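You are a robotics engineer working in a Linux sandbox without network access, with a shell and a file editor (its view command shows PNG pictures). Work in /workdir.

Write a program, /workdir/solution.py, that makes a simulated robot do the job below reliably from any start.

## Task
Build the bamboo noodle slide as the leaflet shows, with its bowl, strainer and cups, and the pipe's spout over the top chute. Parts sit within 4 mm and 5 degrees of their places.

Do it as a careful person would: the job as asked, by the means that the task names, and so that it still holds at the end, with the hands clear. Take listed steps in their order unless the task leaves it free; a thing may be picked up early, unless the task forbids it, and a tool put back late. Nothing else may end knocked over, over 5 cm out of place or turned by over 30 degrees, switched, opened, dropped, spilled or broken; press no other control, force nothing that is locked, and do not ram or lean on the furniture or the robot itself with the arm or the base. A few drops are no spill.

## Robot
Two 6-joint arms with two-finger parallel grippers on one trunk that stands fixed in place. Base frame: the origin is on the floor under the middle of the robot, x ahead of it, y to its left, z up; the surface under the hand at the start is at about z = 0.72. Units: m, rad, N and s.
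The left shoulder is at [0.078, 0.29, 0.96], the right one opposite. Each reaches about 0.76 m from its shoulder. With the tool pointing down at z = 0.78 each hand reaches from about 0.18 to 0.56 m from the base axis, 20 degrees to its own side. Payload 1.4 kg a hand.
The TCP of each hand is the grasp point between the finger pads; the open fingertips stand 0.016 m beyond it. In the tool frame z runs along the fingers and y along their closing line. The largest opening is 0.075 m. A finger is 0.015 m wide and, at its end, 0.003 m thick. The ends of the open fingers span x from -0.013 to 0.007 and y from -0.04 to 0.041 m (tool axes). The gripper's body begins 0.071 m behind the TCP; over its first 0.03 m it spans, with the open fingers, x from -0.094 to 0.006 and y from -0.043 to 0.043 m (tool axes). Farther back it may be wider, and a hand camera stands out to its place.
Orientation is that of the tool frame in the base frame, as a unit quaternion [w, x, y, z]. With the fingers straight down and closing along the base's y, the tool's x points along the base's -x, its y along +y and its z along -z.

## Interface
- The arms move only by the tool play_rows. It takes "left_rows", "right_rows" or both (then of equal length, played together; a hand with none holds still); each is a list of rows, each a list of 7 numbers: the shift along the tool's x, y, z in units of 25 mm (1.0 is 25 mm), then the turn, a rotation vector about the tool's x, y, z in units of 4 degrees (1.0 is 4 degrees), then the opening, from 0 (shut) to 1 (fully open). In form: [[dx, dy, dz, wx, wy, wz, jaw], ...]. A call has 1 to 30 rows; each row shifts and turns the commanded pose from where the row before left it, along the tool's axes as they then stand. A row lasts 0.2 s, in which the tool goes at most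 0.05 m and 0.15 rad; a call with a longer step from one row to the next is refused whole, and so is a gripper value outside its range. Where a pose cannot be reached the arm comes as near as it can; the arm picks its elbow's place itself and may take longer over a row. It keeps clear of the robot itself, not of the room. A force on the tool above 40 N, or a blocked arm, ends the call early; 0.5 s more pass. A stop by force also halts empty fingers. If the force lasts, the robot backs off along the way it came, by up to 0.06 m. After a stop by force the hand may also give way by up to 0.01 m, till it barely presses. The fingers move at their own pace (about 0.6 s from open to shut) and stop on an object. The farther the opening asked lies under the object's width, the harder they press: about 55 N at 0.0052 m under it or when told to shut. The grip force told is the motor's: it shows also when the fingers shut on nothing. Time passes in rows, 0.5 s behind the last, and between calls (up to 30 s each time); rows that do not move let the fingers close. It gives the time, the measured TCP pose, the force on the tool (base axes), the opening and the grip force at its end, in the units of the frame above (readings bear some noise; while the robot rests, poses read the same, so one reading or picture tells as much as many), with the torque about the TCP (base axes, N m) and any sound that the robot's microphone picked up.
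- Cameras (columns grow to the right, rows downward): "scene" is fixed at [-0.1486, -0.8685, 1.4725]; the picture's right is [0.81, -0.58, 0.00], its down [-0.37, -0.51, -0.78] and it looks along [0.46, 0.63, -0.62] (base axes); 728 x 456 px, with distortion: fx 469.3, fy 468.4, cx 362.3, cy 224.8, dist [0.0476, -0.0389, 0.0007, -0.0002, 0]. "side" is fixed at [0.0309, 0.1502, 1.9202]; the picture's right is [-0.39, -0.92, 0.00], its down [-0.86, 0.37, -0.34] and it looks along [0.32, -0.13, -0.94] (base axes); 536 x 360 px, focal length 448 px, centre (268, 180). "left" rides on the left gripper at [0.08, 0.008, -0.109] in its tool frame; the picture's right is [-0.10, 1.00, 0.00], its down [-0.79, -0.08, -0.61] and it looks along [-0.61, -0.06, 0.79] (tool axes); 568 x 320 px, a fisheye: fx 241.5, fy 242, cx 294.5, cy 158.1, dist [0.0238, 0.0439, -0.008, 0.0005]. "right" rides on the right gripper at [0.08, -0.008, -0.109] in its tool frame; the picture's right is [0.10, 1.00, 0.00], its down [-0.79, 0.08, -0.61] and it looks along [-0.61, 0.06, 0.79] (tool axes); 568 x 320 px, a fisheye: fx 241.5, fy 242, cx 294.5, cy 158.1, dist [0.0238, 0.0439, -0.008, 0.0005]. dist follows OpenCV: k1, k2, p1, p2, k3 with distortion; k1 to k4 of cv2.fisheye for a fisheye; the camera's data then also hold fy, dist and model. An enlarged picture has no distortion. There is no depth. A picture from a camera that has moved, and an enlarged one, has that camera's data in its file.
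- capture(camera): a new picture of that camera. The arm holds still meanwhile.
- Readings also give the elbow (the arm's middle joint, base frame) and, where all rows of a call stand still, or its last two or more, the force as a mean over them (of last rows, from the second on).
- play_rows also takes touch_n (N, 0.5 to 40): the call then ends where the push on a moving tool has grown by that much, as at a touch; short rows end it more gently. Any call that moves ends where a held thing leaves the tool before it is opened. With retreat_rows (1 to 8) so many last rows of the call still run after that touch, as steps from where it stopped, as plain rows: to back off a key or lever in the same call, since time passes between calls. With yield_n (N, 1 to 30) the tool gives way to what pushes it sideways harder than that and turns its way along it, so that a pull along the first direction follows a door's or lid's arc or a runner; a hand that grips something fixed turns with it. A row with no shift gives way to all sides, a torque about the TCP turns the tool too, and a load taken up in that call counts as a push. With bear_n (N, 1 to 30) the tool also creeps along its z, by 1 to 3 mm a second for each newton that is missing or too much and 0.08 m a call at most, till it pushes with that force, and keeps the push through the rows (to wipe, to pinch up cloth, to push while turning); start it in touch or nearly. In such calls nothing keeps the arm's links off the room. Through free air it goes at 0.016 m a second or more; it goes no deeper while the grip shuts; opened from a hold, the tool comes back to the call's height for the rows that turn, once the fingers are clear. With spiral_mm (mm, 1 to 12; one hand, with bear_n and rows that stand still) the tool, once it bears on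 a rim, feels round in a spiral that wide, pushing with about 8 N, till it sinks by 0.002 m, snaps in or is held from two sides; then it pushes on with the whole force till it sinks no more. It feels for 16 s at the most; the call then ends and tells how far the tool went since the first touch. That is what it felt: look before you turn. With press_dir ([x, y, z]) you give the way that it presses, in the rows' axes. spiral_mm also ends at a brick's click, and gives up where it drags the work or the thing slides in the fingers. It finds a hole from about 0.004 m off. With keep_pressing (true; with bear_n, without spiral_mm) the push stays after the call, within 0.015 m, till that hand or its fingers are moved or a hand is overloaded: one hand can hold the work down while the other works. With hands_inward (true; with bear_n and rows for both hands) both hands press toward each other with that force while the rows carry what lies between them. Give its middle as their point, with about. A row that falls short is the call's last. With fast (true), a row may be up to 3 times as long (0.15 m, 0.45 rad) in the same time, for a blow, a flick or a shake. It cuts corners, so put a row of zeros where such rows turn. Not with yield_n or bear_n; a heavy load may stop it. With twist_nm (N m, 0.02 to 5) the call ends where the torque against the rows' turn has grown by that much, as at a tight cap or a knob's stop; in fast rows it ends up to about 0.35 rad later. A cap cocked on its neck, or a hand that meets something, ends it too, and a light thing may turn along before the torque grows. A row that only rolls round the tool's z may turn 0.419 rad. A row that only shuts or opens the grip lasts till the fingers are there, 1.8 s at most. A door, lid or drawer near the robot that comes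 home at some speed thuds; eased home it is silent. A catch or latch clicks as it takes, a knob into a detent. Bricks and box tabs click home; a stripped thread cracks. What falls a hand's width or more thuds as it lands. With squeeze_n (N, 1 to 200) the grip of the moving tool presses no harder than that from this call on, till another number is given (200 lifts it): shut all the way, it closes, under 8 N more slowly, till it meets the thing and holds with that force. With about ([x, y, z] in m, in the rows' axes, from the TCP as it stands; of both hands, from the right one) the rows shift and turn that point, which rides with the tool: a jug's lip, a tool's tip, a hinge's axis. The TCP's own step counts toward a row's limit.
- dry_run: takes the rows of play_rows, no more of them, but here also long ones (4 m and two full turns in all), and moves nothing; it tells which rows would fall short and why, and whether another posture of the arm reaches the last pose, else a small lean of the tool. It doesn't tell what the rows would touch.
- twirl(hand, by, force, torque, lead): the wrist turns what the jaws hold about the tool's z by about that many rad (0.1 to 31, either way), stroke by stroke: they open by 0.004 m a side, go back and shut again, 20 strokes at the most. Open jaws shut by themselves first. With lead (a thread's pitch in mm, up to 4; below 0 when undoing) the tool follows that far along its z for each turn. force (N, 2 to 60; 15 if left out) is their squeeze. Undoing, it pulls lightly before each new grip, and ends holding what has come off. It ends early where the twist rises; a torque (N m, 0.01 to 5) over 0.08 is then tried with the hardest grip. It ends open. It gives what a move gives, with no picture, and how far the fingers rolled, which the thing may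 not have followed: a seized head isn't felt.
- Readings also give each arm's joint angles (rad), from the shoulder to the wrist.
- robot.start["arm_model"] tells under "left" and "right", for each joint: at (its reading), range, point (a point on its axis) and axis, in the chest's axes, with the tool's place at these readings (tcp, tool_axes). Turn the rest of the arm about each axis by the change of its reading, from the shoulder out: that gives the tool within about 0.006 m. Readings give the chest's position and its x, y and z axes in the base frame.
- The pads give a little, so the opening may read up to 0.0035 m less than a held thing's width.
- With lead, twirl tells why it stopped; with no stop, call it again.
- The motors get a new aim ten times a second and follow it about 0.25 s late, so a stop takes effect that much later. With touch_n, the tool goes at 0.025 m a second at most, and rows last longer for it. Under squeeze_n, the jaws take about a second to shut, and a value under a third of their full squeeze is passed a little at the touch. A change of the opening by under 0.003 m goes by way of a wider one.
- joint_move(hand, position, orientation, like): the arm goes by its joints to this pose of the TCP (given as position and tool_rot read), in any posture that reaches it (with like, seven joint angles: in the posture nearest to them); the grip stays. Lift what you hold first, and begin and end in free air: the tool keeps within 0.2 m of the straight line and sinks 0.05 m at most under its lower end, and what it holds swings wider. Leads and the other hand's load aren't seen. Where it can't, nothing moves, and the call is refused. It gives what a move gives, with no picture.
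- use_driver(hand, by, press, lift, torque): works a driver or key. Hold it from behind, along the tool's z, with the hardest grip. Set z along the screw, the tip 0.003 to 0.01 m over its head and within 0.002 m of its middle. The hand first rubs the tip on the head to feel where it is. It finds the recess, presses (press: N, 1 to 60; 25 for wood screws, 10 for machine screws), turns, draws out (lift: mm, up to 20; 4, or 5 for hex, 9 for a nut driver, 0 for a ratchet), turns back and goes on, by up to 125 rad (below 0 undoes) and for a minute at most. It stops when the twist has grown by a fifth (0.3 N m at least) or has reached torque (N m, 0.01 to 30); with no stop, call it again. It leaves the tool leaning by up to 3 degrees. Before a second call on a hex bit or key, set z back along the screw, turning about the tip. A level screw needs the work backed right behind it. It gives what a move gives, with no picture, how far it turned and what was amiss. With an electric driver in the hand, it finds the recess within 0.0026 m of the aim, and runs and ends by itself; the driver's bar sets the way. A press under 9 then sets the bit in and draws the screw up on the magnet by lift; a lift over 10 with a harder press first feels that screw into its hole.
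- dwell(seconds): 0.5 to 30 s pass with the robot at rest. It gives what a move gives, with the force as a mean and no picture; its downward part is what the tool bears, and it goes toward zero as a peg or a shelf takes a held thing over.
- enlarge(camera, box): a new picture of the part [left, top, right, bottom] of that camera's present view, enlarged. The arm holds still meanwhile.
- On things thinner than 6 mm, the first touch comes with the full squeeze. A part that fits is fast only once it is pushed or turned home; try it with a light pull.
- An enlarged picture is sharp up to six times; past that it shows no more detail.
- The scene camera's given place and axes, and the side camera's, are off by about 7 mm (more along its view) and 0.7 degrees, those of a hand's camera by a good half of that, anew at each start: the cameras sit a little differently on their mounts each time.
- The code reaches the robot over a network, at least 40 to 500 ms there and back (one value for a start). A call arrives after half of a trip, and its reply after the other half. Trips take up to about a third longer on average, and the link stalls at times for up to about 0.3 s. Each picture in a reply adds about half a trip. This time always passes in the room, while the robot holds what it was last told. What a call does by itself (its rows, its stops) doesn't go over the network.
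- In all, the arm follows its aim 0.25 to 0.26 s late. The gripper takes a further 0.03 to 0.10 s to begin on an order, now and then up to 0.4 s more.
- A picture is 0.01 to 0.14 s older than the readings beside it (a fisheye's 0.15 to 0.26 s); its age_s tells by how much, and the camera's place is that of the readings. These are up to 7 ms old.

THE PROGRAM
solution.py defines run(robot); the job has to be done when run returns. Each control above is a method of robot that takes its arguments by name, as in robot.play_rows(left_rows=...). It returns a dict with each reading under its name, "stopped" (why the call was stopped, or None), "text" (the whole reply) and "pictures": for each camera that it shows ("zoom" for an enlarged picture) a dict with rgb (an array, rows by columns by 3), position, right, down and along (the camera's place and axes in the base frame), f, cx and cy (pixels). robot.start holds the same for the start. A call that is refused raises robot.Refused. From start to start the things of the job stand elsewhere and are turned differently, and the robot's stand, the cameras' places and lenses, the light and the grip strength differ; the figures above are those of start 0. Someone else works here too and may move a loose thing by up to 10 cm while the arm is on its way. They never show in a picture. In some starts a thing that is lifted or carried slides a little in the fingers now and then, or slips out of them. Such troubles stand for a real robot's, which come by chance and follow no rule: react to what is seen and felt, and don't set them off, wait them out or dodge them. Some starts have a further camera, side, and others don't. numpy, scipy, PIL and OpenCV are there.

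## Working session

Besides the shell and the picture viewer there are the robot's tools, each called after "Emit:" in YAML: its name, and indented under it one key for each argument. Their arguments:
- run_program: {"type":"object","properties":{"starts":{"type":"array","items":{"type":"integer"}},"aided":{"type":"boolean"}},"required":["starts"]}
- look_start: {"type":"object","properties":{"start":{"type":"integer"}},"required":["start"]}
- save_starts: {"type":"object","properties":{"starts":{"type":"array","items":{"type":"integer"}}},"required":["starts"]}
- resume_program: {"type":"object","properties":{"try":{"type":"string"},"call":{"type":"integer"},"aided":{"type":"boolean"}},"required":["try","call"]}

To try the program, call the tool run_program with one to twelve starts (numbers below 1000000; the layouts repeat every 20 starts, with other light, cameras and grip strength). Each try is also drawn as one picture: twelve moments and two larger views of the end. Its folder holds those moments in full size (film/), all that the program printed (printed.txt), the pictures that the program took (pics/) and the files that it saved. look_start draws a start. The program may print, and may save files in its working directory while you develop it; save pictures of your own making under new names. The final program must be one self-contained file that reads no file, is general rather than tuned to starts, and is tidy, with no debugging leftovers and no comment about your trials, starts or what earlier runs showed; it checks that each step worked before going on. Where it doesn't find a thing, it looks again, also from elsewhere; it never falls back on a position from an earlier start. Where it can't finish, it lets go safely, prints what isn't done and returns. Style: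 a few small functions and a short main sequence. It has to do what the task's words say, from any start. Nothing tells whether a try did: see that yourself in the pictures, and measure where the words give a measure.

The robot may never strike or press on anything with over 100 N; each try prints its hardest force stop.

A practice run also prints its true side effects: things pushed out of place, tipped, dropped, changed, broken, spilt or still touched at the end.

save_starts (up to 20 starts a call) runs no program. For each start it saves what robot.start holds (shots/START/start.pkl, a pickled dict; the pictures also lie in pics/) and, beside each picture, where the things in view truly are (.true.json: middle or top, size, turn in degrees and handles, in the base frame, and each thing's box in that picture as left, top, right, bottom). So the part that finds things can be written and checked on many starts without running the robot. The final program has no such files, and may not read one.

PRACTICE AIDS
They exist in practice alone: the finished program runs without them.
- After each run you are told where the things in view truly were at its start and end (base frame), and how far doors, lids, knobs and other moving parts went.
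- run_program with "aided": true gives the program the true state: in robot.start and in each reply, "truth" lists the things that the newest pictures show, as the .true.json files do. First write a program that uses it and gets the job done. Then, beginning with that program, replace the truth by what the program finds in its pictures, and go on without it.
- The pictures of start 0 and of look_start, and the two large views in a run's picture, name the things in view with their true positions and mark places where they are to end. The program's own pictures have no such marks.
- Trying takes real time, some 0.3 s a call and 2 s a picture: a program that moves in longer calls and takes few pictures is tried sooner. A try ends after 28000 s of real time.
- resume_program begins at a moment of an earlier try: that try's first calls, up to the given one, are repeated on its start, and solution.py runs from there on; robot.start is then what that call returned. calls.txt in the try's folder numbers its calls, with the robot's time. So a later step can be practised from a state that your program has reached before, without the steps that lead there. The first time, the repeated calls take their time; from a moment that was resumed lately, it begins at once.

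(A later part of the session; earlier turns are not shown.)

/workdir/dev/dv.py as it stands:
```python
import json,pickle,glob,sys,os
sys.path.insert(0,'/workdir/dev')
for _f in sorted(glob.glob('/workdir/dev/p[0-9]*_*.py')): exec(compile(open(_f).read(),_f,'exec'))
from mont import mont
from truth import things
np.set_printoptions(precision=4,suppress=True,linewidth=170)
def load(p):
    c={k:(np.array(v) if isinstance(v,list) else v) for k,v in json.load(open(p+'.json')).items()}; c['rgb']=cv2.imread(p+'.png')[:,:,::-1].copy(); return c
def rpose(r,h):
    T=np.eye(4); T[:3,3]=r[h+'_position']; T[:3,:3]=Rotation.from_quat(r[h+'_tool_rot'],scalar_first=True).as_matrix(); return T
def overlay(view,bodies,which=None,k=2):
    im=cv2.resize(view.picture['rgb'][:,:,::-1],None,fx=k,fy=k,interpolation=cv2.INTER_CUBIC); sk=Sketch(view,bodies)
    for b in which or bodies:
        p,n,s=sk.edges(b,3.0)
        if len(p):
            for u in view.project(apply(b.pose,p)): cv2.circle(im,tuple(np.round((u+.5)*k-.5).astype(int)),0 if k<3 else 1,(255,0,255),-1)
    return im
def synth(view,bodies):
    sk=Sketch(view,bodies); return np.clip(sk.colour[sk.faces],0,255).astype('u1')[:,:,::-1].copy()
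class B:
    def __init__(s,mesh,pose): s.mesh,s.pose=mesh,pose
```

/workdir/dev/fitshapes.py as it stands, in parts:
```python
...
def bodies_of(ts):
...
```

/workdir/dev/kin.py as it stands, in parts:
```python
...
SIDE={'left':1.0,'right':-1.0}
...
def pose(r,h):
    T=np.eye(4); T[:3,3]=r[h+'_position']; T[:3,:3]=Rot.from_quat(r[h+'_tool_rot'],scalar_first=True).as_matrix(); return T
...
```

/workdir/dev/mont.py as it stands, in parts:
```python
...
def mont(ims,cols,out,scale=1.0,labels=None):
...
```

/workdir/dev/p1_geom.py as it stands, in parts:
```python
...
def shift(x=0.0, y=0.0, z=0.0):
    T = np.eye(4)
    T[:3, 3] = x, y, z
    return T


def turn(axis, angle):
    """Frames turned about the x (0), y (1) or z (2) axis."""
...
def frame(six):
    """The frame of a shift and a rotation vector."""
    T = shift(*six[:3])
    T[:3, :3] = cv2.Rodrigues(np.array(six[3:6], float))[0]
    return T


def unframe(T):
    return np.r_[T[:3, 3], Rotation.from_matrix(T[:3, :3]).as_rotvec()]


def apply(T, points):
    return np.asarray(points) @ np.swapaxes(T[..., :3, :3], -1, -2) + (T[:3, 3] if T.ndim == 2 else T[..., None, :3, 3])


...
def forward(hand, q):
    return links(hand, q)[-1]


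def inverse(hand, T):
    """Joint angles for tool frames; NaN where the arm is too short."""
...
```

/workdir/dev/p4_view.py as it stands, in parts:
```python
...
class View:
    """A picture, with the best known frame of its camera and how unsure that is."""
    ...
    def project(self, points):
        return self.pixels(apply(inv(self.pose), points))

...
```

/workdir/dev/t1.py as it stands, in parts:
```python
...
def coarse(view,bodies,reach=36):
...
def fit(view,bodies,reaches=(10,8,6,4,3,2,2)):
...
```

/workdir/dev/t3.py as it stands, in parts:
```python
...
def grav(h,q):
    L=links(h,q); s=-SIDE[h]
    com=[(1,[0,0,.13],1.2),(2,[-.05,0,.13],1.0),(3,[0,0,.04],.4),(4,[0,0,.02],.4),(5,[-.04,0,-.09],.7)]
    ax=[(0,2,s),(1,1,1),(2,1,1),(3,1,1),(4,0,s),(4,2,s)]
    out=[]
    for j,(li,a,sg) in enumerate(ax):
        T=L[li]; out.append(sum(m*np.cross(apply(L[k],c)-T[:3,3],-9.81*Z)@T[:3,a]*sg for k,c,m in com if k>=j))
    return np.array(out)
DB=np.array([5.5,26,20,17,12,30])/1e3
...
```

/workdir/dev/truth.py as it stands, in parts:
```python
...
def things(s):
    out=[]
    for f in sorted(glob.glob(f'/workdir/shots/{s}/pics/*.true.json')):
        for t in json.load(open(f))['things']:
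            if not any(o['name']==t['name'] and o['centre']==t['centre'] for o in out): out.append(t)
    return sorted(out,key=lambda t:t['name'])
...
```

View /workdir/v/m.png

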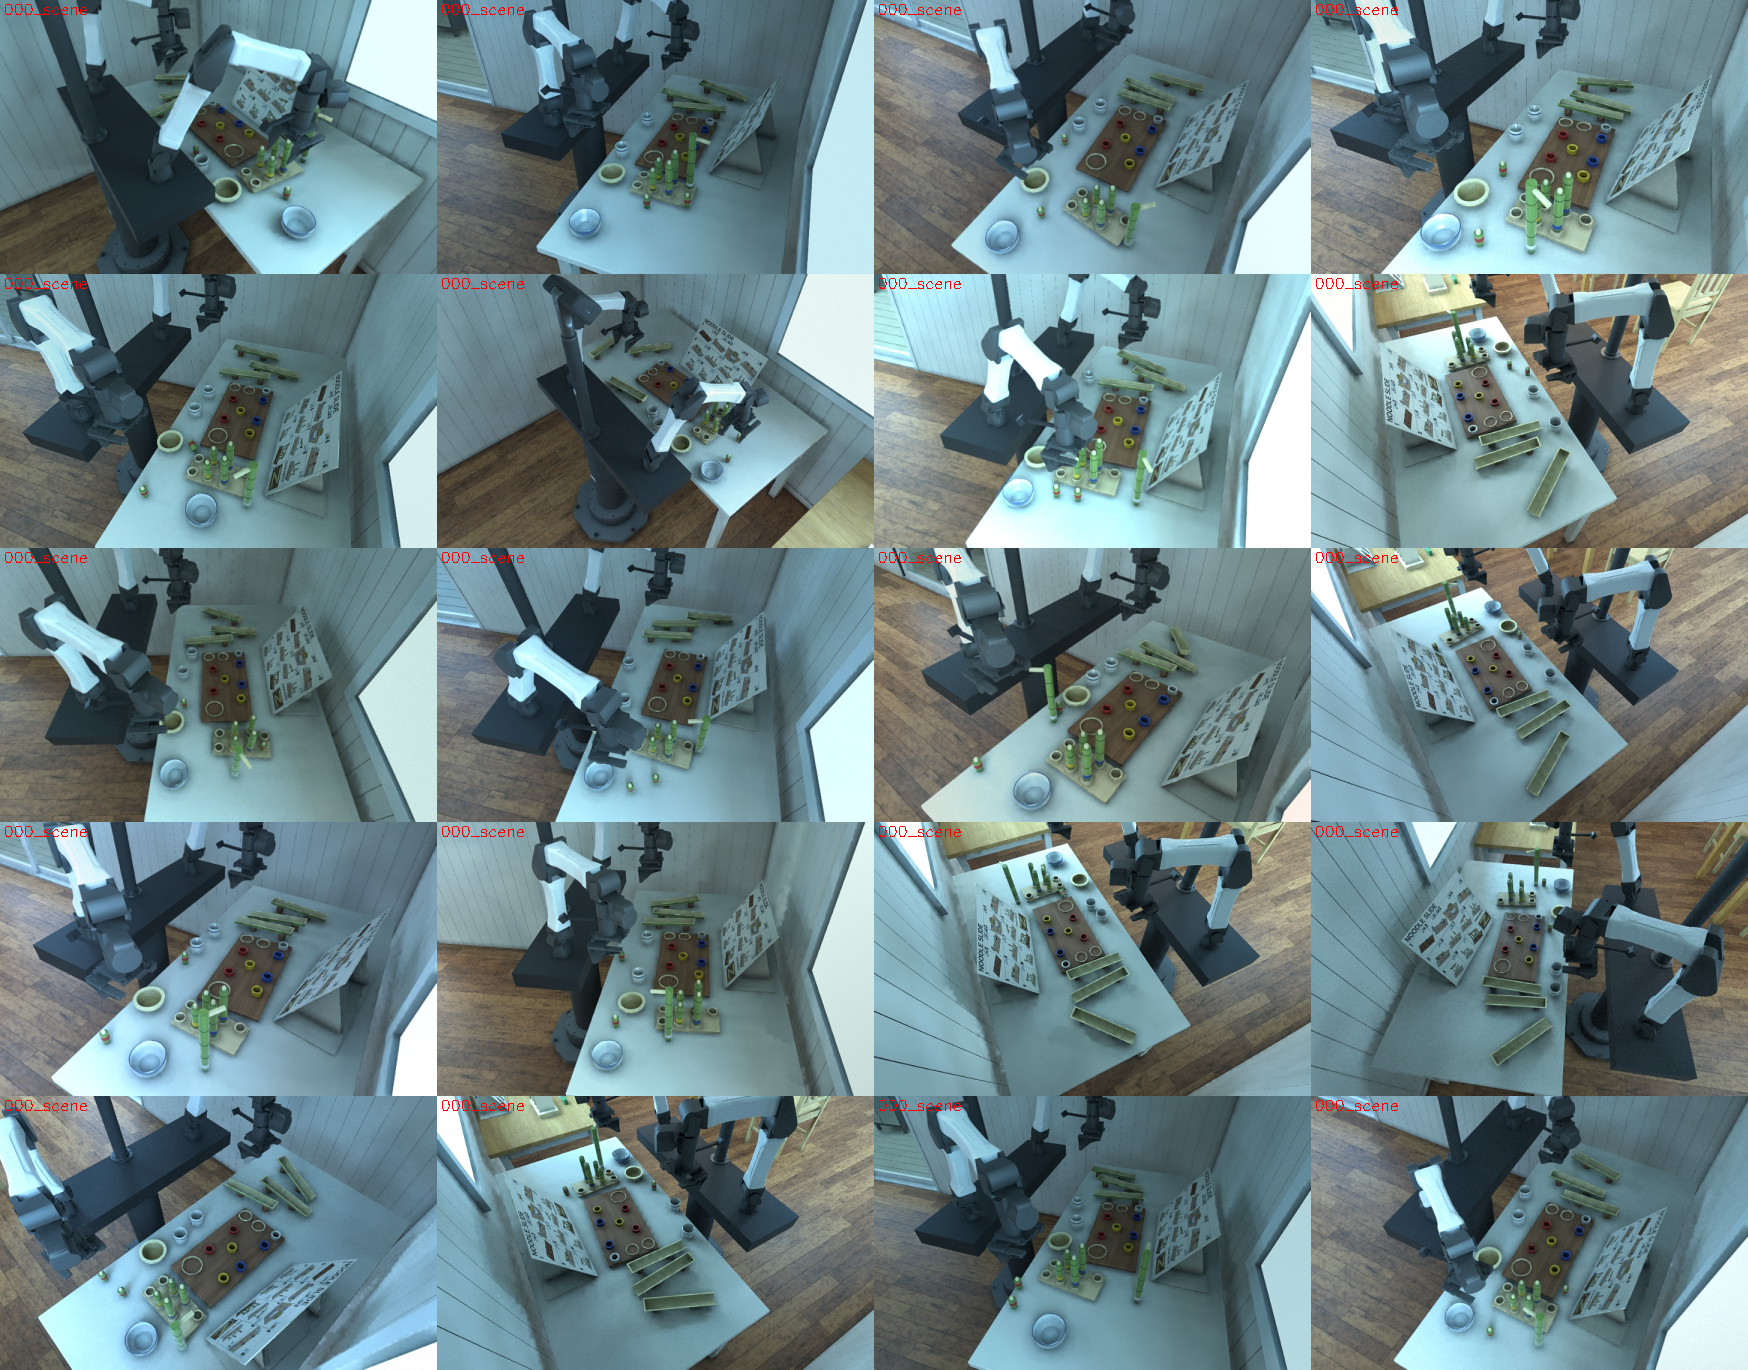

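```bash
cd /workdir/dev; cat > t6.py <<'E'
from fitshapes import *
VP={}
for s in range(20):
    d=pickle.load(open(f'/workdir/shots/{s}/start.pkl','rb')); bs=bodies_of(things(s))
    for c in('scene','side'):
        v=View(d['pictures'][c]); p0=v.pose.copy(); a=coarse(v,bs,15); m=fit(v,bs,(4,3,2,2)); VP[s,c]=v.pose
        print(s,c,'%.2f %.2f %.2f'%(a,*m),((v.pose-p0)[:3,3]*1e3).round(0),np.degrees(unframe(v.pose@inv(p0))[3:]).round(1),end=' | ')
    print()
pickle.dump(VP,open('vpstart.pkl','wb'))
E
python t6.py; grep -h -o '"name": "leaflet[^}]*' /workdir/shots/*/pics/*.true.json | head; grep -h leaflet /workdir/runs/*/*.txt | head -3
```

```text
0 scene 0.25 0.27 0.39 [ 6. -5.  4.] [0.2 0.1 0.3] | 0 side 0.28 0.28 0.35 [ 6. -2. -6.] [0.1 0.5 0. ] | 
1 scene 0.31 0.33 0.37 [ 3.  3. -6.] [-0.3  0.3 -0.6] | 1 side 0.32 0.32 0.40 [ -1. -10.  -9.] [ 0.6 -0.3  0.3] | 
2 scene 0.30 0.32 0.39 [ 7. -9. -2.] [ 0.3  0.1 -0.9] | 2 side 0.30 0.33 0.33 [ 7. -7. -3.] [ 0.3  0.6 -0. ] | 
3 scene 0.34 0.35 0.35 [-12.  -7.  -2.] [-0.6 -0.7 -0.1] | 3 side 0.31 0.33 0.37 [ 0. -8.  1.] [ 0.7 -0.2  0. ] | 
4 scene 0.32 0.36 0.36 [-5. -4. -4.] [ 0.5  0.3 -0.4] | 4 side 0.21 0.20 0.40 [-2. -3. -6.] [ 0.4 -0.5  0.4] | 
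5 scene 0.25 0.27 0.37 [ 1. -2. -2.] [-0.2 -0.5 -0.4] | 5 side 0.32 0.30 0.36 [-18.  -9.   5.] [ 0.2 -0.4 -0.2] | 
6 scene 0.27 0.28 0.41 [ 0. -8. -1.] [ 0.  -0.9 -0. ] | 6 side 0.31 0.33 0.36 [16. -6.  3.] [0.5 0.5 0.2] | 
7 scene 0.37 0.38 0.40 [ 0.  7. 10.] [-0.5  0.   0.5] | 7 side 0.28 0.30 0.36 [ -1. -10.   1.] [ 0.2  0.  -0. ] | 
8 scene 0.30 0.32 0.38 [  1.  10. -27.] [-0.  -0.2 -0.2] | 8 side 0.26 0.28 0.36 [-11. -16.   4.] [ 0.6 -0.2 -0.1] | 
9 scene 0.28 0.30 0.36 [  3.   6. -12.] [-0.5  0.1 -0.6] | 9 side 0.23 0.24 0.36 [  4. -15.   1.] [ 0.4 -0.1 -0. ] | 
10 scene 0.29 0.33 0.39 [ 4. -6.  3.] [0.5 0.4 0.5] | 10 side 0.28 0.33 0.33 [-4. -7. -8.] [ 0.6 -0.1 -0.4] | 
11 scene 0.39 0.38 0.38 [ -0. -17.  12.] [ 0.5  0.6 -0.4] | 11 side 0.31 0.30 0.35 [ -7. -14.   8.] [ 0.6 -0.3 -0.2] | 
12 scene 0.31 0.34 0.37 [ 9. -5. -6.] [ 0.7 -0.2 -0.1] | 12 side 0.29 0.31 0.35 [-4.  1. -2.] [ 0.4 -0.2  0.1] | 
13 scene 0.33 0.35 0.38 [ -3.   0. -15.] [ 0.7  0.5 -0.3] | 13 side 0.30 0.34 0.31 [ 7. -3. -0.] [ 0.  -0.1  0.1] | 
14 scene 0.37 0.39 0.37 [-4. -1.  3.] [ 0.1 -0.2 -0.1] | 14 side 0.28 0.30 0.37 [ 3.  3. -5.] [ 0.1 -0.4 -0.1] | 
15 scene 0.36 0.34 0.37 [-3. -3. -2.] [ 0.3  0.1 -0.4] | 15 side 0.29 0.34 0.35 [  2. -20.  -2.] [0.5 0.2 0.4] | 
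16 scene 0.33 0.34 0.31 [ 4.  0. -8.] [ 0.5 -0.6 -0.6] | 16 side 0.32 0.36 0.34 [-9. -6. -5.] [ 0.4 -0.6 -0.3] | 
17 scene 0.36 0.38 0.38 [1. 1. 7.] [ 0.  -0.2 -0.9] | 17 side 0.30 0.31 0.34 [-12.  -5.  -9.] [-0.4 -0.5 -0.1] | 
18 scene 0.30 0.35 0.38 [ 2.  4. -8.] [ 0.6 -0.7 -0.6] | 18 side 0.32 0.36 0.34 [12. -6.  6.] [-0.1  0.3 -0.3] | 
19 scene 0.30 0.32 0.36 [  6.  -6. -12.] [-0.4 -0.2  0.5] | 19 side 0.28 0.32 0.30 [ 3. -9. -2.] [0.4 0.4 0.3] | 
```

```bash
cd /workdir/dev; cat > t7.py <<'E'
from fitshapes import *
VP=pickle.load(open('vpstart.pkl','rb')); ims=[]
def line(im,v,a,b,c,k):
    p=(v.project(np.linspace(a,b,20))+.5)*k-.5; cv2.polylines(im,[np.round(p).astype(np.int32)],False,c,1)
for s,c in[(16,'scene'),(13,'scene'),(7,'scene'),(15,'scene'),(4,'side'),(0,'side')]:
    d=pickle.load(open(f'/workdir/shots/{s}/start.pkl','rb')); v=View(d['pictures'][c],VP[s,c]); k=1.3 if c=='scene' else 1.65
    im=cv2.resize(np.clip(v.picture['rgb'][:,:,::-1]**.6*(255/255**.6),0,255).astype('u1'),None,fx=k,fy=k,interpolation=cv2.INTER_CUBIC)
    for z in(.86,.91):
        P=[(.12,-.38,z),(.12,.38,z),(-.1,.38,z),(-.1,-.38,z)]
        for i in range(4): line(im,v,P[i],P[i-1],(0,0,255),k)
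    for x in(.2,.9): line(im,v,(x,-.8,.72),(x,.7,.72),(0,255,0),k)
    for y in(-.8,.7): line(im,v,(.2,y,.72),(.9,y,.72),(0,255,0),k)
    b=[b for b in bodies_of(things(s)) if b.model=='b'][0].pose; b=b@turn(2,np.pi*(b[1,0]>0))
    P=apply(b,[(-.15,.17,0),(.25,.17,0),(.25,.31,.26),(-.15,.31,.26)])
    for i in range(4): line(im,v,P[i],P[i-1],(255,0,255),k)
    ims.append(im)
mont(ims,2,'/workdir/v/m.png')
E
python t7.py
```

```text
(no output)
```

View /workdir/v/m.png

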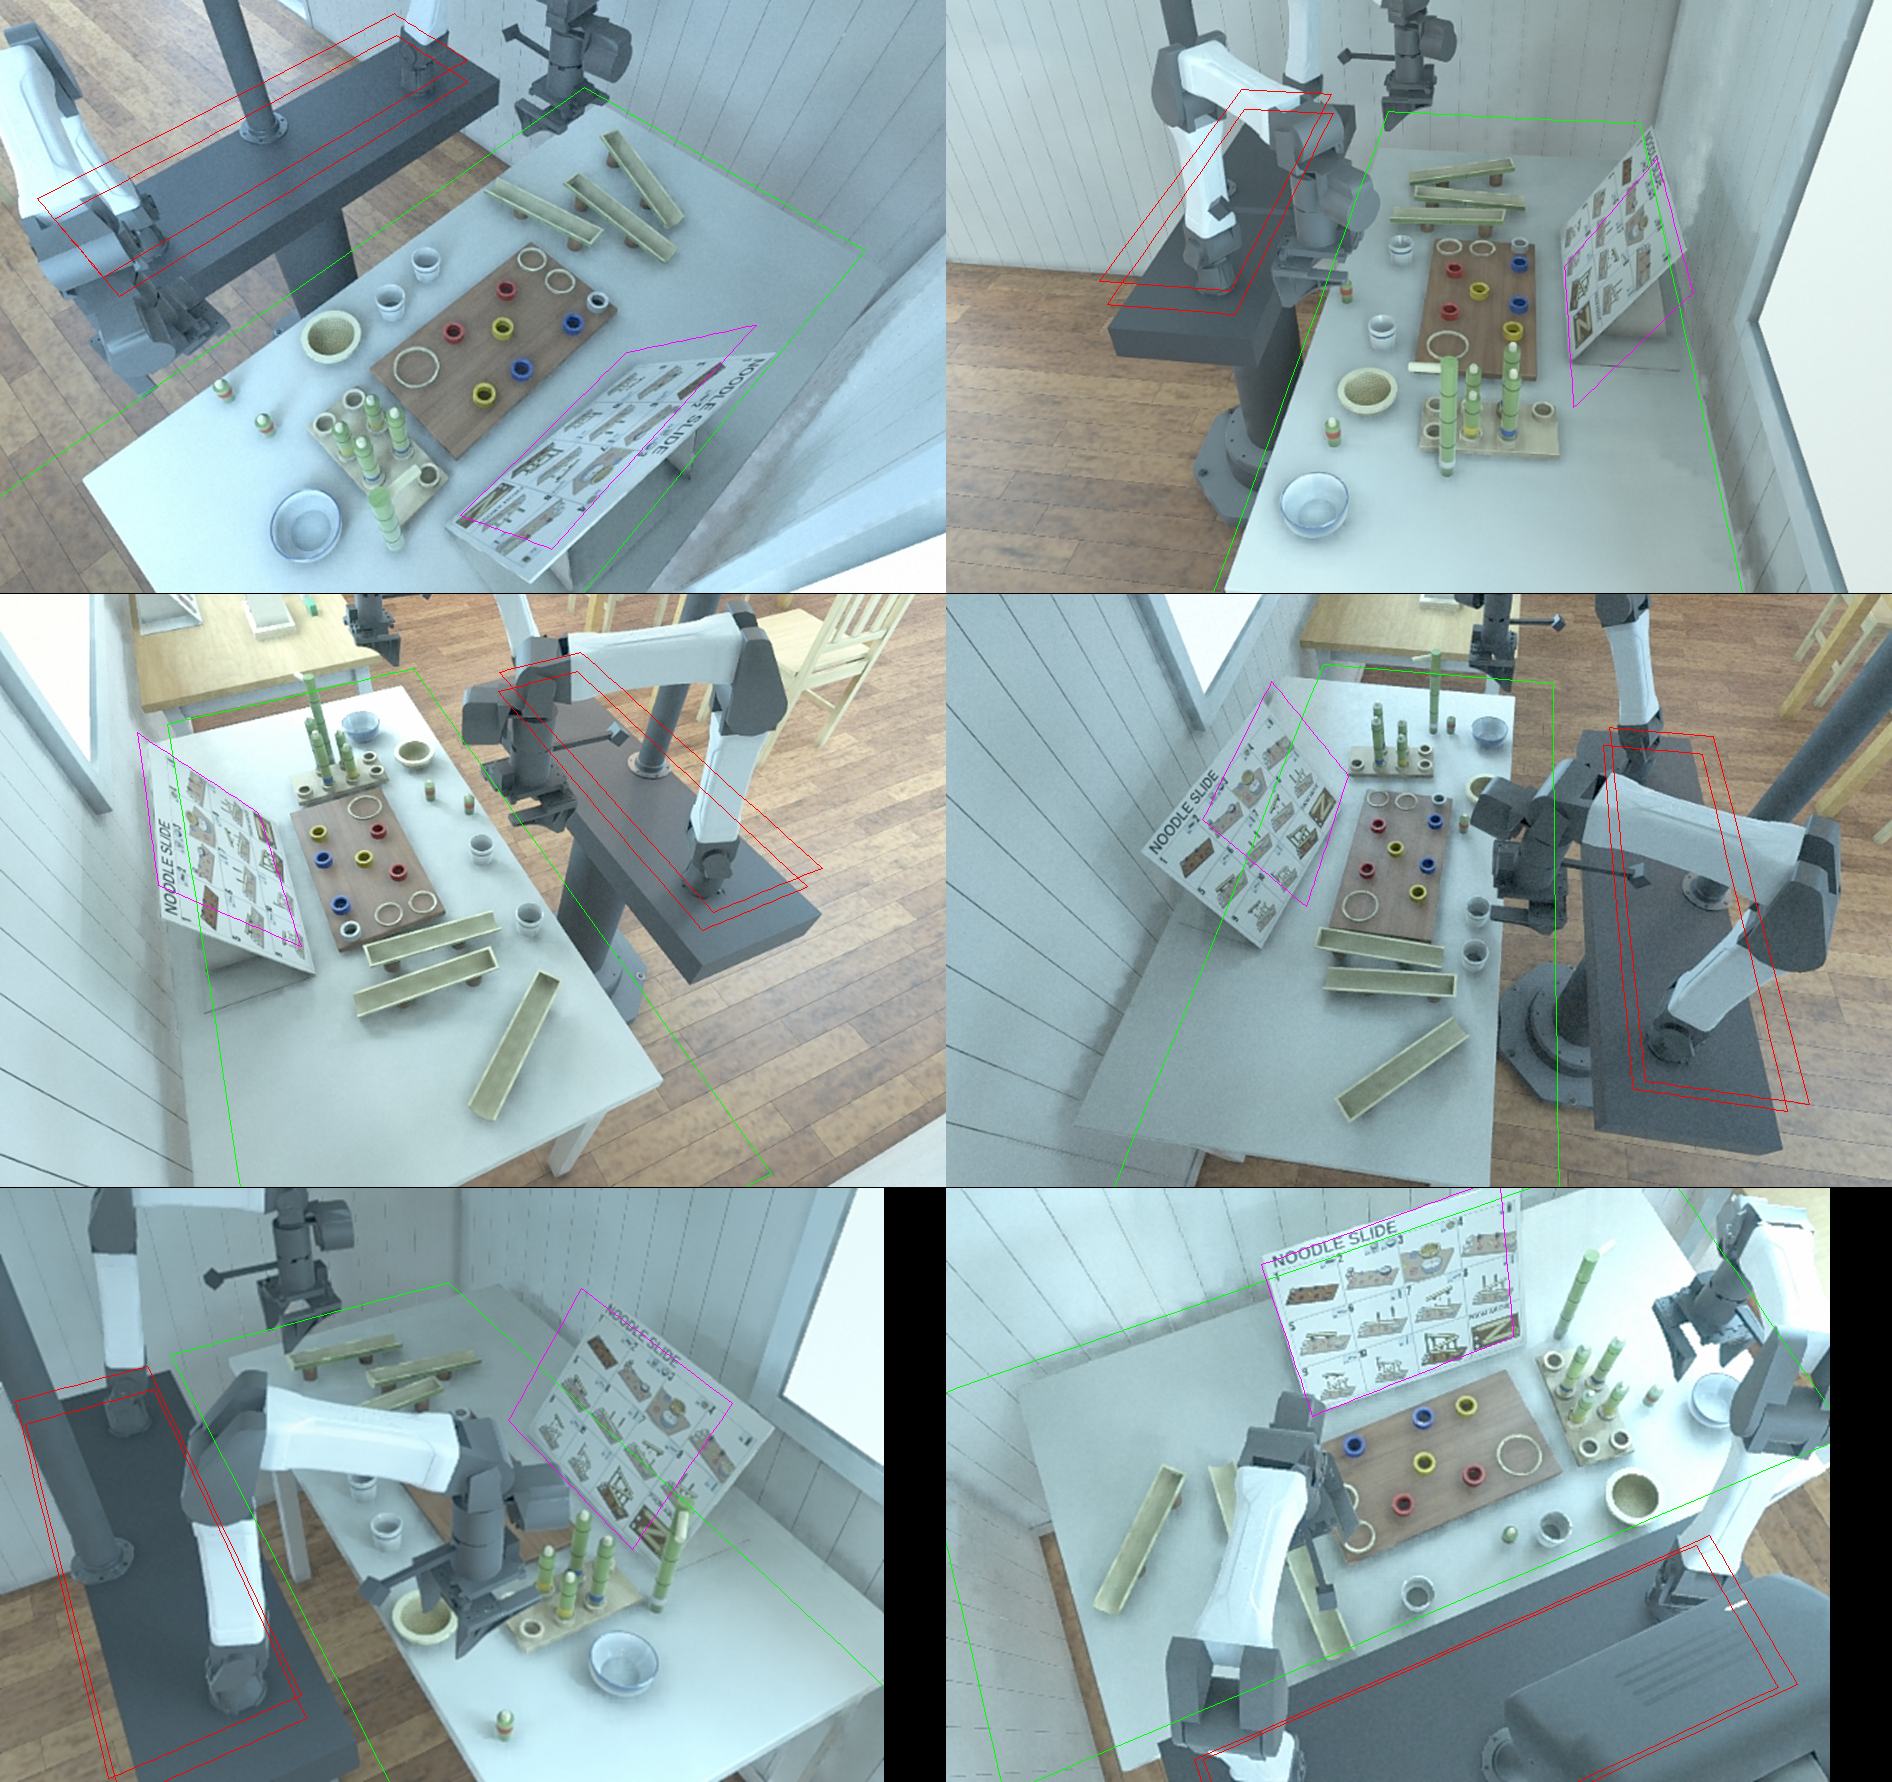

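```bash
cd /workdir/dev; cat > t8.py <<'E'
from fitshapes import *
VP=pickle.load(open('vpstart.pkl','rb'))
def V(s,c='scene'): return View(pickle.load(open(f'/workdir/shots/{s}/start.pkl','rb'))['pictures'][c],VP[s,c])
def tri(obs):
    r=least_squares(lambda p:np.concatenate([v.project(p[None])[0]-(np.array(u)+.5)/k+.5 for v,u,k in obs]),[.1,0,.9]); print(r.x,r.fun.round(1))
tri([(V(16),(498,78),1.3),(V(7),(698,371),1.3),(V(15),(657,515),1.3)])
tri([(V(13),(307,334),1.3),(V(15),(637,137),1.3),(V(4,'side'),(358,559),1.65)])
tri([(V(16),(500,105),1.3),(V(7),(690,388),1.3)])
tri([(V(7),(821,319),1.3),(V(15),(835,548),1.3)])
for s in range(20):
    print(s,' '.join(f"{t['name'].split()[-1][:4]}{len(t['name'])}({t['centre'][0]:.2f},{t['centre'][1]:.2f}{'' if t['name'][:4] not in('bamb','nood','cane') else ',%d'%t['yaw']})" for t in things(s) if t['name'][:4] not in('medi','tall')))
E
python t8.py
```

```text
[0.1687 0.4238 0.8667] [ 0.4  1.3 -1.4 -4.2 -0.2  3.9]
[ 0.1628 -0.4335  0.8559] [-1.8  4.2 -0.6 -1.2 -0.9 -4.1]
[0.1645 0.4321 0.8013] [-1.4 -1.5 -1.1  1.1]
[-0.0848  0.4257  0.8538] [-1.4 -1.3  0.3  1.6]
0 chut12(0.31,0.16,-179) chut12(0.44,0.24,-2) chut12(0.48,0.39,135) pipe17(0.58,-0.44,-71) bowl14(0.34,-0.60) hold11(0.43,-0.40,-97) base17(0.43,-0.10,-89) post21(0.39,-0.51) post21(0.26,-0.16) cup17(0.23,0.01) cup17(0.24,-0.23) stra14(0.24,-0.38)
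1 chut12(0.52,0.17,-178) chut12(0.43,0.25,0) chut12(0.58,0.37,-15) pipe17(0.65,-0.34,-1) bowl14(0.37,-0.62) hold11(0.54,-0.37,-91) base17(0.51,-0.09,-93) post21(0.51,-0.46) post21(0.64,-0.42) cup17(0.31,-0.24) cup17(0.33,0.00) stra14(0.34,-0.38)
2 chut12(0.46,0.11,178) chut12(0.45,0.18,-1) chut12(0.54,0.31,178) pipe17(0.70,-0.48,49) bowl14(0.35,-0.69) hold11(0.56,-0.46,-95) base17(0.49,-0.14,-88) post21(0.40,-0.56) post21(0.28,-0.26) cup17(0.31,-0.02) cup17(0.29,-0.16) stra14(0.30,-0.47)
3 chut12(0.57,0.15,6) chut12(0.59,0.23,-1) chut12(0.57,0.40,25) pipe17(0.62,-0.49,-28) bowl14(0.39,-0.54) hold11(0.62,-0.38,-91) base17(0.59,-0.10,-88) post21(0.42,-0.27) post21(0.48,-0.51) cup17(0.38,0.06) cup17(0.37,-0.09) stra14(0.38,-0.40)
4 chut12(0.52,0.26,180) chut12(0.65,0.34,0) chut12(0.53,0.47,0) pipe17(0.68,-0.39,-135) bowl14(0.57,-0.44) hold11(0.58,-0.30,-91) base17(0.57,0.00,-90) post21(0.37,-0.45) post21(0.44,-0.21) cup17(0.39,0.08) cup17(0.38,-0.04) stra14(0.36,-0.23)
5 chut12(0.28,0.18,102) chut12(0.57,0.34,-24) chut12(0.39,0.52,15) pipe17(0.57,-0.24,56) bowl14(0.29,-0.44) hold11(0.48,-0.26,-86) base17(0.49,0.04,-84) post21(0.39,-0.44) post21(0.52,-0.40) cup17(0.29,-0.02) cup17(0.27,-0.10) stra14(0.28,-0.25)
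6 chut12(0.39,0.20,179) chut12(0.52,0.30,-11) chut12(0.41,0.42,-14) pipe17(0.61,-0.39,-52) bowl14(0.23,-0.49) hold11(0.41,-0.33,-88) base17(0.43,-0.04,-86) post21(0.34,-0.43) post21(0.41,-0.42) cup17(0.21,0.22) cup17(0.25,-0.19) stra14(0.22,-0.32)
7 chut12(0.51,0.16,178) chut12(0.55,0.23,-5) chut12(0.45,0.39,37) pipe17(0.55,-0.48,-71) bowl14(0.43,-0.54) hold11(0.54,-0.39,-90) base17(0.57,-0.11,-89) post21(0.36,-0.24) post21(0.30,-0.16) cup17(0.32,0.18) cup17(0.33,-0.02) stra14(0.35,-0.38)
8 chut12(0.46,0.16,-179) chut12(0.60,0.23,-3) chut12(0.53,0.38,149) pipe17(0.57,-0.54,-56) bowl14(0.35,-0.53) hold11(0.59,-0.41,-94) base17(0.54,-0.11,-89) post21(0.36,-0.23) post21(0.67,-0.43) cup17(0.38,0.07) cup17(0.34,-0.06) stra14(0.32,-0.32)
9 chut12(0.45,0.32,12) chut12(0.65,0.51,10) chut12(0.47,0.42,-175) pipe17(0.66,-0.27,-167) bowl14(0.36,-0.44) hold11(0.55,-0.29,-96) base17(0.55,0.03,-93) post21(0.55,-0.41) post21(0.47,-0.46) cup17(0.31,0.09) cup17(0.35,-0.12) stra14(0.30,-0.25)
10 chut12(0.43,0.21,179) chut12(0.49,0.28,-2) chut12(0.46,0.44,127) pipe17(0.32,-0.26,-152) bowl14(0.48,-0.48) hold11(0.54,-0.33,-90) base17(0.52,-0.06,-91) post21(0.33,-0.20) post21(0.29,-0.52) cup17(0.33,0.10) cup17(0.32,-0.01) stra14(0.34,-0.12)
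11 chut12(0.52,0.16,172) chut12(0.49,0.26,-2) chut12(0.58,0.41,23) pipe17(0.51,-0.53,159) bowl14(0.32,-0.48) hold11(0.55,-0.42,-84) base17(0.54,-0.10,-93) post21(0.71,-0.38) post21(0.30,-0.21) cup17(0.33,0.09) cup17(0.33,-0.10) stra14(0.32,-0.30)
12 chut12(0.48,0.20,-179) chut12(0.51,0.28,-174) chut12(0.56,0.40,2) pipe17(0.61,-0.44,63) bowl14(0.46,-0.52) hold11(0.54,-0.34,-90) base17(0.54,-0.06,-85) post21(0.31,-0.53) post21(0.31,-0.13) cup17(0.31,0.07) cup17(0.31,-0.05) stra14(0.33,-0.36)
13 chut12(0.43,0.11,177) chut12(0.47,0.19,4) chut12(0.44,0.31,-167) pipe17(0.47,-0.55,176) bowl14(0.31,-0.65) hold11(0.55,-0.46,-87) base17(0.52,-0.14,-89) post21(0.25,-0.15) post21(0.30,-0.51) cup17(0.34,-0.01) cup17(0.34,-0.27) stra14(0.34,-0.42)
14 chut12(0.49,0.15,-180) chut12(0.51,0.24,2) chut12(0.58,0.39,132) pipe17(0.69,-0.40,-79) bowl14(0.40,-0.58) hold11(0.53,-0.41,-89) base17(0.53,-0.09,-90) post21(0.45,-0.33) post21(0.48,-0.55) cup17(0.34,-0.10) cup17(0.36,-0.18) stra14(0.34,-0.37)
15 chut12(0.55,0.15,-180) chut12(0.52,0.22,2) chut12(0.47,0.37,-136) pipe17(0.55,-0.54,13) bowl14(0.38,-0.53) hold11(0.62,-0.40,-83) base17(0.56,-0.09,89) post21(0.41,-0.20) post21(0.48,-0.55) cup17(0.36,0.14) cup17(0.37,0.04) stra14(0.37,-0.32)
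16 chut12(0.41,0.30,-173) chut12(0.52,0.39,-1) chut12(0.49,0.51,-20) pipe17(0.67,-0.28,89) bowl14(0.57,-0.38) hold11(0.55,-0.24,-90) base17(0.54,0.04,-91) post21(0.30,-0.35) post21(0.40,-0.34) cup17(0.34,0.05) cup17(0.36,-0.05) stra14(0.34,-0.17)
17 chut12(0.45,0.26,-180) chut12(0.46,0.34,1) chut12(0.48,0.45,157) pipe17(0.40,-0.41,-117) bowl14(0.28,-0.40) hold11(0.48,-0.29,-89) base17(0.50,0.00,-96) post21(0.63,-0.29) post21(0.25,-0.11) cup17(0.27,0.21) cup17(0.23,0.05) stra14(0.29,-0.24)
18 chut12(0.55,0.16,-180) chut12(0.53,0.27,-6) chut12(0.47,0.38,1) pipe17(0.73,-0.38,89) bowl14(0.50,-0.59) hold11(0.49,-0.38,-97) base17(0.59,-0.09,-88) post21(0.35,-0.54) post21(0.33,-0.47) cup17(0.37,0.05) cup17(0.41,-0.09) stra14(0.38,-0.23)
19 chut12(0.53,0.11,178) chut12(0.44,0.18,2) chut12(0.47,0.32,164) pipe17(0.58,-0.51,171) bowl14(0.33,-0.57) hold11(0.50,-0.42,-90) base17(0.47,-0.15,-90) post21(0.45,-0.56) post21(0.60,-0.30) cup17(0.26,0.04) cup17(0.30,-0.09) stra14(0.29,-0.32)
```

```bash
cd /workdir/dev
cat > t3b.py <<'E'
exec(open('t3.py').read().split('DB=')[0])
for DB in(np.array([5.5,26,20,17,12,30])/1e3,np.array([4,20,12,14,8,8])/1e3,np.array([2,10,6,7,4,4])/1e3):
 C=pickle.load(open('cal1.pkl','rb')); print('DB',DB)
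 for h in SIDE:
    D=[c for c in C if c['h']==h]
    mount=inv(D[0]['tool'])@D[0]['p0']
    for c in D:
        c['g']=grav(h,c['q']); c['e']=np.clip((inverse(h,c['cmd'])-c['q'])/DB,-1,1)
    q0=np.array([c['q'] for c in D]);g=np.array([c['g'] for c in D]);e=np.array([c['e'] for c in D]);Pz=np.array([c['pose'] for c in D])
    def res(x,use):
        P={k:np.zeros(6) for k in('off','cam','sag','dir','base','gain')}
        for i,k in enumerate(use): P[k]=x[6*i:6*i+6]
        q=q0+P['off']+P['sag']*g/3+P['dir']*e+P['gain']*(q0-[0,.7,1.3,.5,1.57,0])
        T=shift(.06,.3*SIDE[h],.96)@frame(P['base'])@shift(-.06,-.3*SIDE[h],-.96)@forward(h,q)@mount@frame(P['cam'])
        return np.r_[np.c_[(Pz-T)[:,:3,3]/.001,Rotation.from_matrix((Pz@inv(T))[:,:3,:3]).as_rotvec()/.004].ravel(),x/.03]
    for use in(['off','cam','sag','dir','base'],['off','cam','dir','base'],['off','cam','dir','base','gain']):
        s=least_squares(res,np.zeros(6*len(use)),args=(use,),loss='soft_l1'); r=s.fun[:6*len(D)].reshape(-1,6)
        print(h,use,'pos mm',r[:,:3].std(0).round(1),'deg',np.degrees(r[:,3:].std(0)*.004).round(2))
        if 'sag' in use and DB[0]==.004:
            for i,k in enumerate(use): print('     ',k,(s.x[6*i:6*i+6]*1e3).round(1))
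E
python t3b.py
```

```text
DB [0.0055 0.026  0.02   0.017  0.012  0.03  ]
left ['off', 'cam', 'sag', 'dir', 'base'] pos mm [1.  1.1 0.9] deg [0.19 0.25 0.21]
left ['off', 'cam', 'dir', 'base'] pos mm [0.9 1.1 0.9] deg [0.2  0.29 0.21]
left ['off', 'cam', 'dir', 'base', 'gain'] pos mm [1.  1.1 0.9] deg [0.2  0.24 0.21]
right ['off', 'cam', 'sag', 'dir', 'base'] pos mm [0.9 0.5 1.1] deg [0.15 0.18 0.23]
right ['off', 'cam', 'dir', 'base'] pos mm [0.8 0.5 1.1] deg [0.17 0.23 0.23]
right ['off', 'cam', 'dir', 'base', 'gain'] pos mm [0.9 0.5 1. ] deg [0.15 0.19 0.24]
DB [0.004 0.02  0.012 0.014 0.008 0.008]
left ['off', 'cam', 'sag', 'dir', 'base'] pos mm [1.  1.3 0.9] deg [0.2  0.27 0.34]
      off [  0.2   0.1  10.2 -33.3  -1.    2.4]
      cam [ 1.3 -0.4 -5.3 -3.3  3.  -0.9]
      sag [-0.   3.1 -1.9 23.4 10.3  5. ]
      dir [-4.2 -2.6 -1.4 -3.8 -1.3 -9.8]
      base [ -4.9  -0.5   1.8   4.6 -15.8  -0.2]
left ['off', 'cam', 'dir', 'base'] pos mm [1.  1.3 1. ] deg [0.22 0.31 0.34]
left ['off', 'cam', 'dir', 'base', 'gain'] pos mm [1.  1.3 1. ] deg [0.21 0.25 0.31]
right ['off', 'cam', 'sag', 'dir', 'base'] pos mm [0.8 0.6 1. ] deg [0.17 0.19 0.35]
      off [ -8.  -14.7   4.4  69.8 -35.4  17.8]
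      cam [  5.5  -1.3   1.1   7.3 -14.6   8.6]
      sag [-0.   4.7  6.2 18.9 19.8  3.9]
      dir [ -5.6  -3.6  -1.1  -3.9  -3.7 -10.2]
      base [20.2 -0.6 -5.5 -5.1 -7.  -8. ]
right ['off', 'cam', 'dir', 'base'] pos mm [0.8 0.6 1.1] deg [0.19 0.24 0.35]
right ['off', 'cam', 'dir', 'base', 'gain'] pos mm [0.9 0.6 1. ] deg [0.17 0.2  0.35]
DB [0.002 0.01  0.006 0.007 0.004 0.004]
left ['off', 'cam', 'sag', 'dir', 'base'] pos mm [1.  1.4 1. ] deg [0.2  0.27 0.36]
left ['off', 'cam', 'dir', 'base'] pos mm [1.  1.4 1. ] deg [0.22 0.31 0.36]
left ['off', 'cam', 'dir', 'base', 'gain'] pos mm [1.  1.4 1. ] deg [0.21 0.24 0.33]
right ['off', 'cam', 'sag', 'dir', 'base'] pos mm [0.8 0.6 1.1] deg [0.17 0.21 0.36]
right ['off', 'cam', 'dir', 'base'] pos mm [0.8 0.7 1.1] deg [0.19 0.25 0.36]
right ['off', 'cam', 'dir', 'base', 'gain'] pos mm [0.9 0.6 1.1] deg [0.17 0.21 0.35]
```

```bash
cd /workdir/dev; python - <<'E'
from fs3 import *
import scipy,sys; print(scipy.__version__,np.__version__,cv2.__version__,sys.version)
P,vp,ps=pickle.load(open('fit1.pkl','rb'))
for k,v in P.items(): print(k,{a:np.round(b,1).tolist() for a,b in v.items()})
for t in things(4): print(t['name'],t['size'],t['foot_top_z'])
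L=pickle.load(open('/workdir/runs/006_start4/log.pkl','rb'))
print([(i,e['tag'],e['cam'],e['pic']['rgb'].shape[:2]) for i,e in enumerate(L)])
print({k:v for k,v in L[12]['pic'].items() if k!='rgb'}); print({k:v for k,v in L[11]['pic'].items() if k!='rgb'})
own=[e for e in L if e['tag']=='own']
mont([e['pic']['rgb'][:,:,::-1] for e in own]+[L[i]['pic']['rgb'][:,:,::-1] for i in(12,0)],3,'/workdir/v/m.png')
E
cat ba.py
```

```text
1.16.1 2.3.5 4.12.0 3.13.15 (main, Aug  5 2026, 12:25:43) [GCC 15.3.0]
b {'r1': [-76.3, -54.0], 'r2': [53.7, -54.0], 'y1': [-13.6, -1.7], 'y2': [97.8, 65.1], 'b1': [-109.1, 75.8], 'b2': [20.8, 75.7], 'w': [-175.9, 75.7], 'c1': [-165.0, -72.1], 'c2': [-165.0, -2.1], 'bowl': [142.4, -51.0], 'sock': [18.1, 12.4, 35.0, 1.6], 'cup': [27.1, 22.5, 24.0], 'big': [38.1, 33.4, 23.8], 'deck': [18.7, 3.4, 4.2], 'plate': [-200, -108, 200, 108]}
red {'r': [12.1, 1.6, 3.6], 'band': [22.1, 36.0], 'nw': [1.0], 'peg': [6.0, 9.1, 3.9, 11.5], 'h0': [44.1]}
yel {'r': [12.0, 1.5, 2.0], 'band': [22.1, 36.1], 'nw': [2.0], 'peg': [6.0, 8.9, 6.0, 8.7], 'h1': [94.2], 'n1': [70.2]}
blu {'r': [12.0, 1.5, 2.0], 'band': [22.2, 36.1], 'nw': [2.0], 'peg': [6.0, 8.9, 4.4, 11.2], 'h2': [143.7], 'n2': [70.2, 124.8]}
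pipe {'r': [12.0, 1.5, 2.0], 'band': [23.4, 35.2], 'nw': [1.9], 'h3': [236], 'n3': [71.4, 125.9, 180.3], 'spout': [6.6, 223.6, 8.9, 57.7]}
cup {'o': [21.2, 26.0, 50.0, 3.2], 's': [35.9, 41.8]}
bowl {'o': [32.8, 7.0, 38.8, 9.2, 49.0, 42.0, 3.0], 'i': [28.5, 4.5]}
strainer {'rim': [50.0, 39.6, 34.0, 26.2], 'b': [28.6, 36.4, 11.9, 43.4, 26.5]}
chute {'r': [23.1, 19.0, 88.9], 'l': [-125.0, 125.0, 46.5, 5.0], 'f': [15.6, -85.2], 'n': [-9.8], 'w': [4.6]}
holder {'s': [18.0, 13.5, 27.9], 'd': [14.0], 'g': [29.0, 29.0]}
bamboo chute [0.25, 0.046, 0.057] [0.72, 0.777]
bamboo chute [0.25, 0.046, 0.057] [0.72, 0.777]
bamboo chute [0.25, 0.046, 0.057] [0.72, 0.777]
bamboo water pipe [0.069, 0.024, 0.236] [0.72, 0.956]
blue drip bowl [0.098, 0.096, 0.042] [0.72, 0.762]
cane holder [0.104, 0.22, 0.028] [0.72, 0.748]
medium yellow banded post [0.024, 0.024, 0.106] [0.734, 0.839]
medium yellow banded post [0.024, 0.024, 0.106] [0.734, 0.839]
noodle slide base [0.4, 0.216, 0.035] [0.72, 0.755]
short red banded post [0.024, 0.024, 0.056] [0.72, 0.775]
short red banded post [0.024, 0.024, 0.056] [0.718, 0.746]
tall blue banded post [0.024, 0.024, 0.156] [0.734, 0.889]
tall blue banded post [0.024, 0.024, 0.156] [0.734, 0.889]
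white dipping cup [0.052, 0.052, 0.05] [0.72, 0.77]
white dipping cup [0.052, 0.052, 0.05] [0.72, 0.77]
woven strainer [0.1, 0.1, 0.034] [0.72, 0.754]
[(0, 'bowl', 'scene', (453, 728)), (1, 'pipe', 'scene', (453, 728)), (2, 'pipe', 'scene', (453, 728)), (3, 'holder', 'scene', (453, 728)), (4, 'red', 'scene', (453, 728)), (5, 'lying', 'scene', (453, 728)), (6, 'cup', 'scene', (453, 728)), (7, 'chute', 'scene', (453, 728)), (8, 'board', 'scene', (453, 728)), (9, 'grip', 'scene', (453, 728)), (10, 'grip', 'scene', (453, 728)), (11, 'r1', 'right', (320, 568)), (12, 'bowl', 'right', (568, 568)), (13, 'red', 'right', (568, 568)), (14, 'pipe', 'right', (568, 568)), (15, 'grip', 'scene', (453, 728)), (16, 'r2', 'right', (320, 568)), (17, 'lying', 'right', (568, 568)), (18, 'strainer', 'right', (568, 568)), (19, 'r3', 'right', (320, 568)), (20, 'cup', 'right', (568, 568)), (21, 'lying', 'right', (568, 568)), (22, 'strainer', 'right', (568, 568)), (23, 'r4', 'right', (320, 568)), (24, 'board', 'right', (568, 568)), (25, 'r5', 'right', (320, 568)), (26, 'chute', 'right', (568, 568)), (27, 'chute', 'right', (568, 568)), (28, 'r6', 'right', (320, 568)), (29, 'grip', 'right', (568, 568)), (30, 'grip', 'scene', (453, 728)), (31, 'own', 'left', (320, 568)), (32, 'own', 'left', (568, 568)), (33, 'grip', 'right', (568, 568)), (34, 'grip', 'scene', (453, 728)), (35, 'grip', 'right', (568, 568)), (36, 'grip', 'scene', (453, 728)), (37, 'grip', 'right', (568, 568)), (38, 'grip', 'scene', (453, 728)), (39, 'own', 'left', (320, 568)), (40, 'own', 'left', (568, 568))]
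{'position': array([ 0.3061, -0.6069,  0.8111]), 'right': array([-0.4112,  0.909 , -0.0676]), 'down': array([0.2614, 0.1886, 0.9466]), 'along': array([ 0.8732,  0.3716, -0.3152]), 'f': 915.7, 'cx': 135.2, 'cy': 172.8, 'age_s': 0.225}
{'position': array([ 0.306 , -0.6068,  0.8112]), 'right': array([-0.4109,  0.9091, -0.0674]), 'down': array([0.2618, 0.1884, 0.9466]), 'along': array([ 0.8733,  0.3714, -0.3154]), 'f': 241.5, 'cx': 294.5, 'cy': 158.1, 'fy': 242.0, 'dist': array([ 0.0238,  0.0439, -0.008 ,  0.0005]), 'model': 'fisheye', 'age_s': 0.245}
from dv import *
from scipy.spatial import cKDTree
def flatq(grids): return np.concatenate([np.stack([g[:-1, :-1], g[:-1, 1:], g[1:, 1:], g[1:, :-1]], 2).reshape(-1, 4, 3) for g, _, _ in grids])
def bundle(views,models,bodies,reaches,fixed=(),sig=3.,verbose=True):
    """models: name->(fn,P dict); bodies: list of B with .model (name or None), .dofs (list of 0..5), optional .only (views idx); views have .doubt"""
    keys=[(m,k,i) for m,(fn,P) in models.items() for k in P for i in range(len(P[k])) if (m,k) not in fixed and (m,k,i) not in fixed]
    v0=[v.pose.copy() for v in views]
    for reach in reaches:
        info={}
        for m,(fn,P) in models.items():
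            mesh=Mesh(fn(P)); D=[]
            for (mm,k,i) in keys:
                if mm!=m: continue
                for eps in(1e-3,-1e-3):
                    Q=dict(P); Q[k]=tuple(x+eps*(j==i) for j,x in enumerate(P[k])); q=flatq(fn(Q))
                    if q.shape==mesh.quads.shape: break
                d=(q-mesh.quads)/eps; D.append(np.stack([d,np.roll(d,-1,1)],2).reshape(-1,2,3)[mesh.edge_index])
            t=np.linspace(.02,.98,25); pts=mesh.edges[:,None,0]+t[None,:,None]*(mesh.edges[:,None,1]-mesh.edges[:,None,0])
            info[m]=(cKDTree(pts.reshape(-1,3)),np.array(D),t,[j for j,kk in enumerate(keys) if kk[0]==m])
            for b in bodies:
                if b.model==m: b.mesh=mesh
        nk=len(keys); N=nk+6*len(bodies)+6*len(views); rows=[]
        for vi,v in enumerate(views):
            bs=[b for b in bodies if vi in getattr(b,'only',[vi])]; sk=Sketch(v,bs)
            for b in bs:
                bi=bodies.index(b); p,n,s=sk.edges(b)
                if len(p)<2: continue
                T=inv(v.pose)@b.pose; C=apply(T,p); px=v.pixels(C); rc=reach*getattr(v,'k',1); off,mm=match_edges(v,px,n,s,rc)
                G=np.stack([((v.pixels(C+e*1e-6)-px)*n).sum(1)/1e-6 for e in np.eye(3)],1); Gb=G@T[:3,:3]
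                J=np.zeros((len(p),N)); o=nk+6*len(bodies)+6*vi
                J[:,o:o+6]=-np.c_[G,np.cross(C,G)]; J[:,nk+6*bi:nk+6*bi+6]=np.c_[Gb,np.cross(p,Gb)]
                if b.model and len(info[b.model][3]):
                    tree,D,t,cols=info[b.model]; e,k=np.divmod(tree.query(p)[1],25)
                    J[:,cols]=((D[:,e,0]*(1-t[k])[:,None]+D[:,e,1]*t[k][:,None])*Gb).sum(-1).T
                from scipy import sparse
                rows.append((sparse.csr_matrix(J),off,mm,np.full(len(p),rc)))
        J=sparse.vstack([r[0] for r in rows]); off,mm,rc=(np.concatenate([r[i] for r in rows]) for i in(1,2,3))
        pr=np.r_[np.full(nk,1/sig**2),np.concatenate([[1/.02**2 if i in b.dofs and i<3 else 1/.2**2 if i in b.dofs else 1e14 for i in range(6)] for b in bodies]),np.concatenate([np.repeat(1/np.array(v.doubt)**2,3) for v in views])]
        pr[:nk]*=4
        pull=np.r_[np.zeros(nk+6*len(bodies)),np.concatenate([unframe(inv(v.pose)@p) for v,p in zip(views,v0)])]
        d=np.zeros(N)
        for it in range(5):
            w=mm**2/(1+((off-J@d)/(rc/4))**2); Jw=J.multiply(w[:,None]).T
            d=np.linalg.solve((Jw@J).toarray()+np.diag(pr),Jw@off+pr*pull)
        for x,(m,k,i) in zip(d,keys):
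            P=models[m][1]; P[k]=tuple(float(y+x*(j==i)) for j,y in enumerate(P[k]))
        for bi,b in enumerate(bodies): b.pose=b.pose@frame(d[nk+6*bi:nk+6*bi+6])
        for vi,v in enumerate(views): v.pose=v.pose@frame(d[nk+6*len(bodies)+6*vi:][:6])
    if verbose:
        print('rms %.2f merit %.2f'%(np.sqrt((w*(off-J@d)**2).sum()/w.sum()),mm.mean()))
        for m,(fn,P) in models.items(): print(m,'dict('+','.join(f"{k}={tuple(round(x,2) for x in v)}" for k,v in P.items())+')')
```

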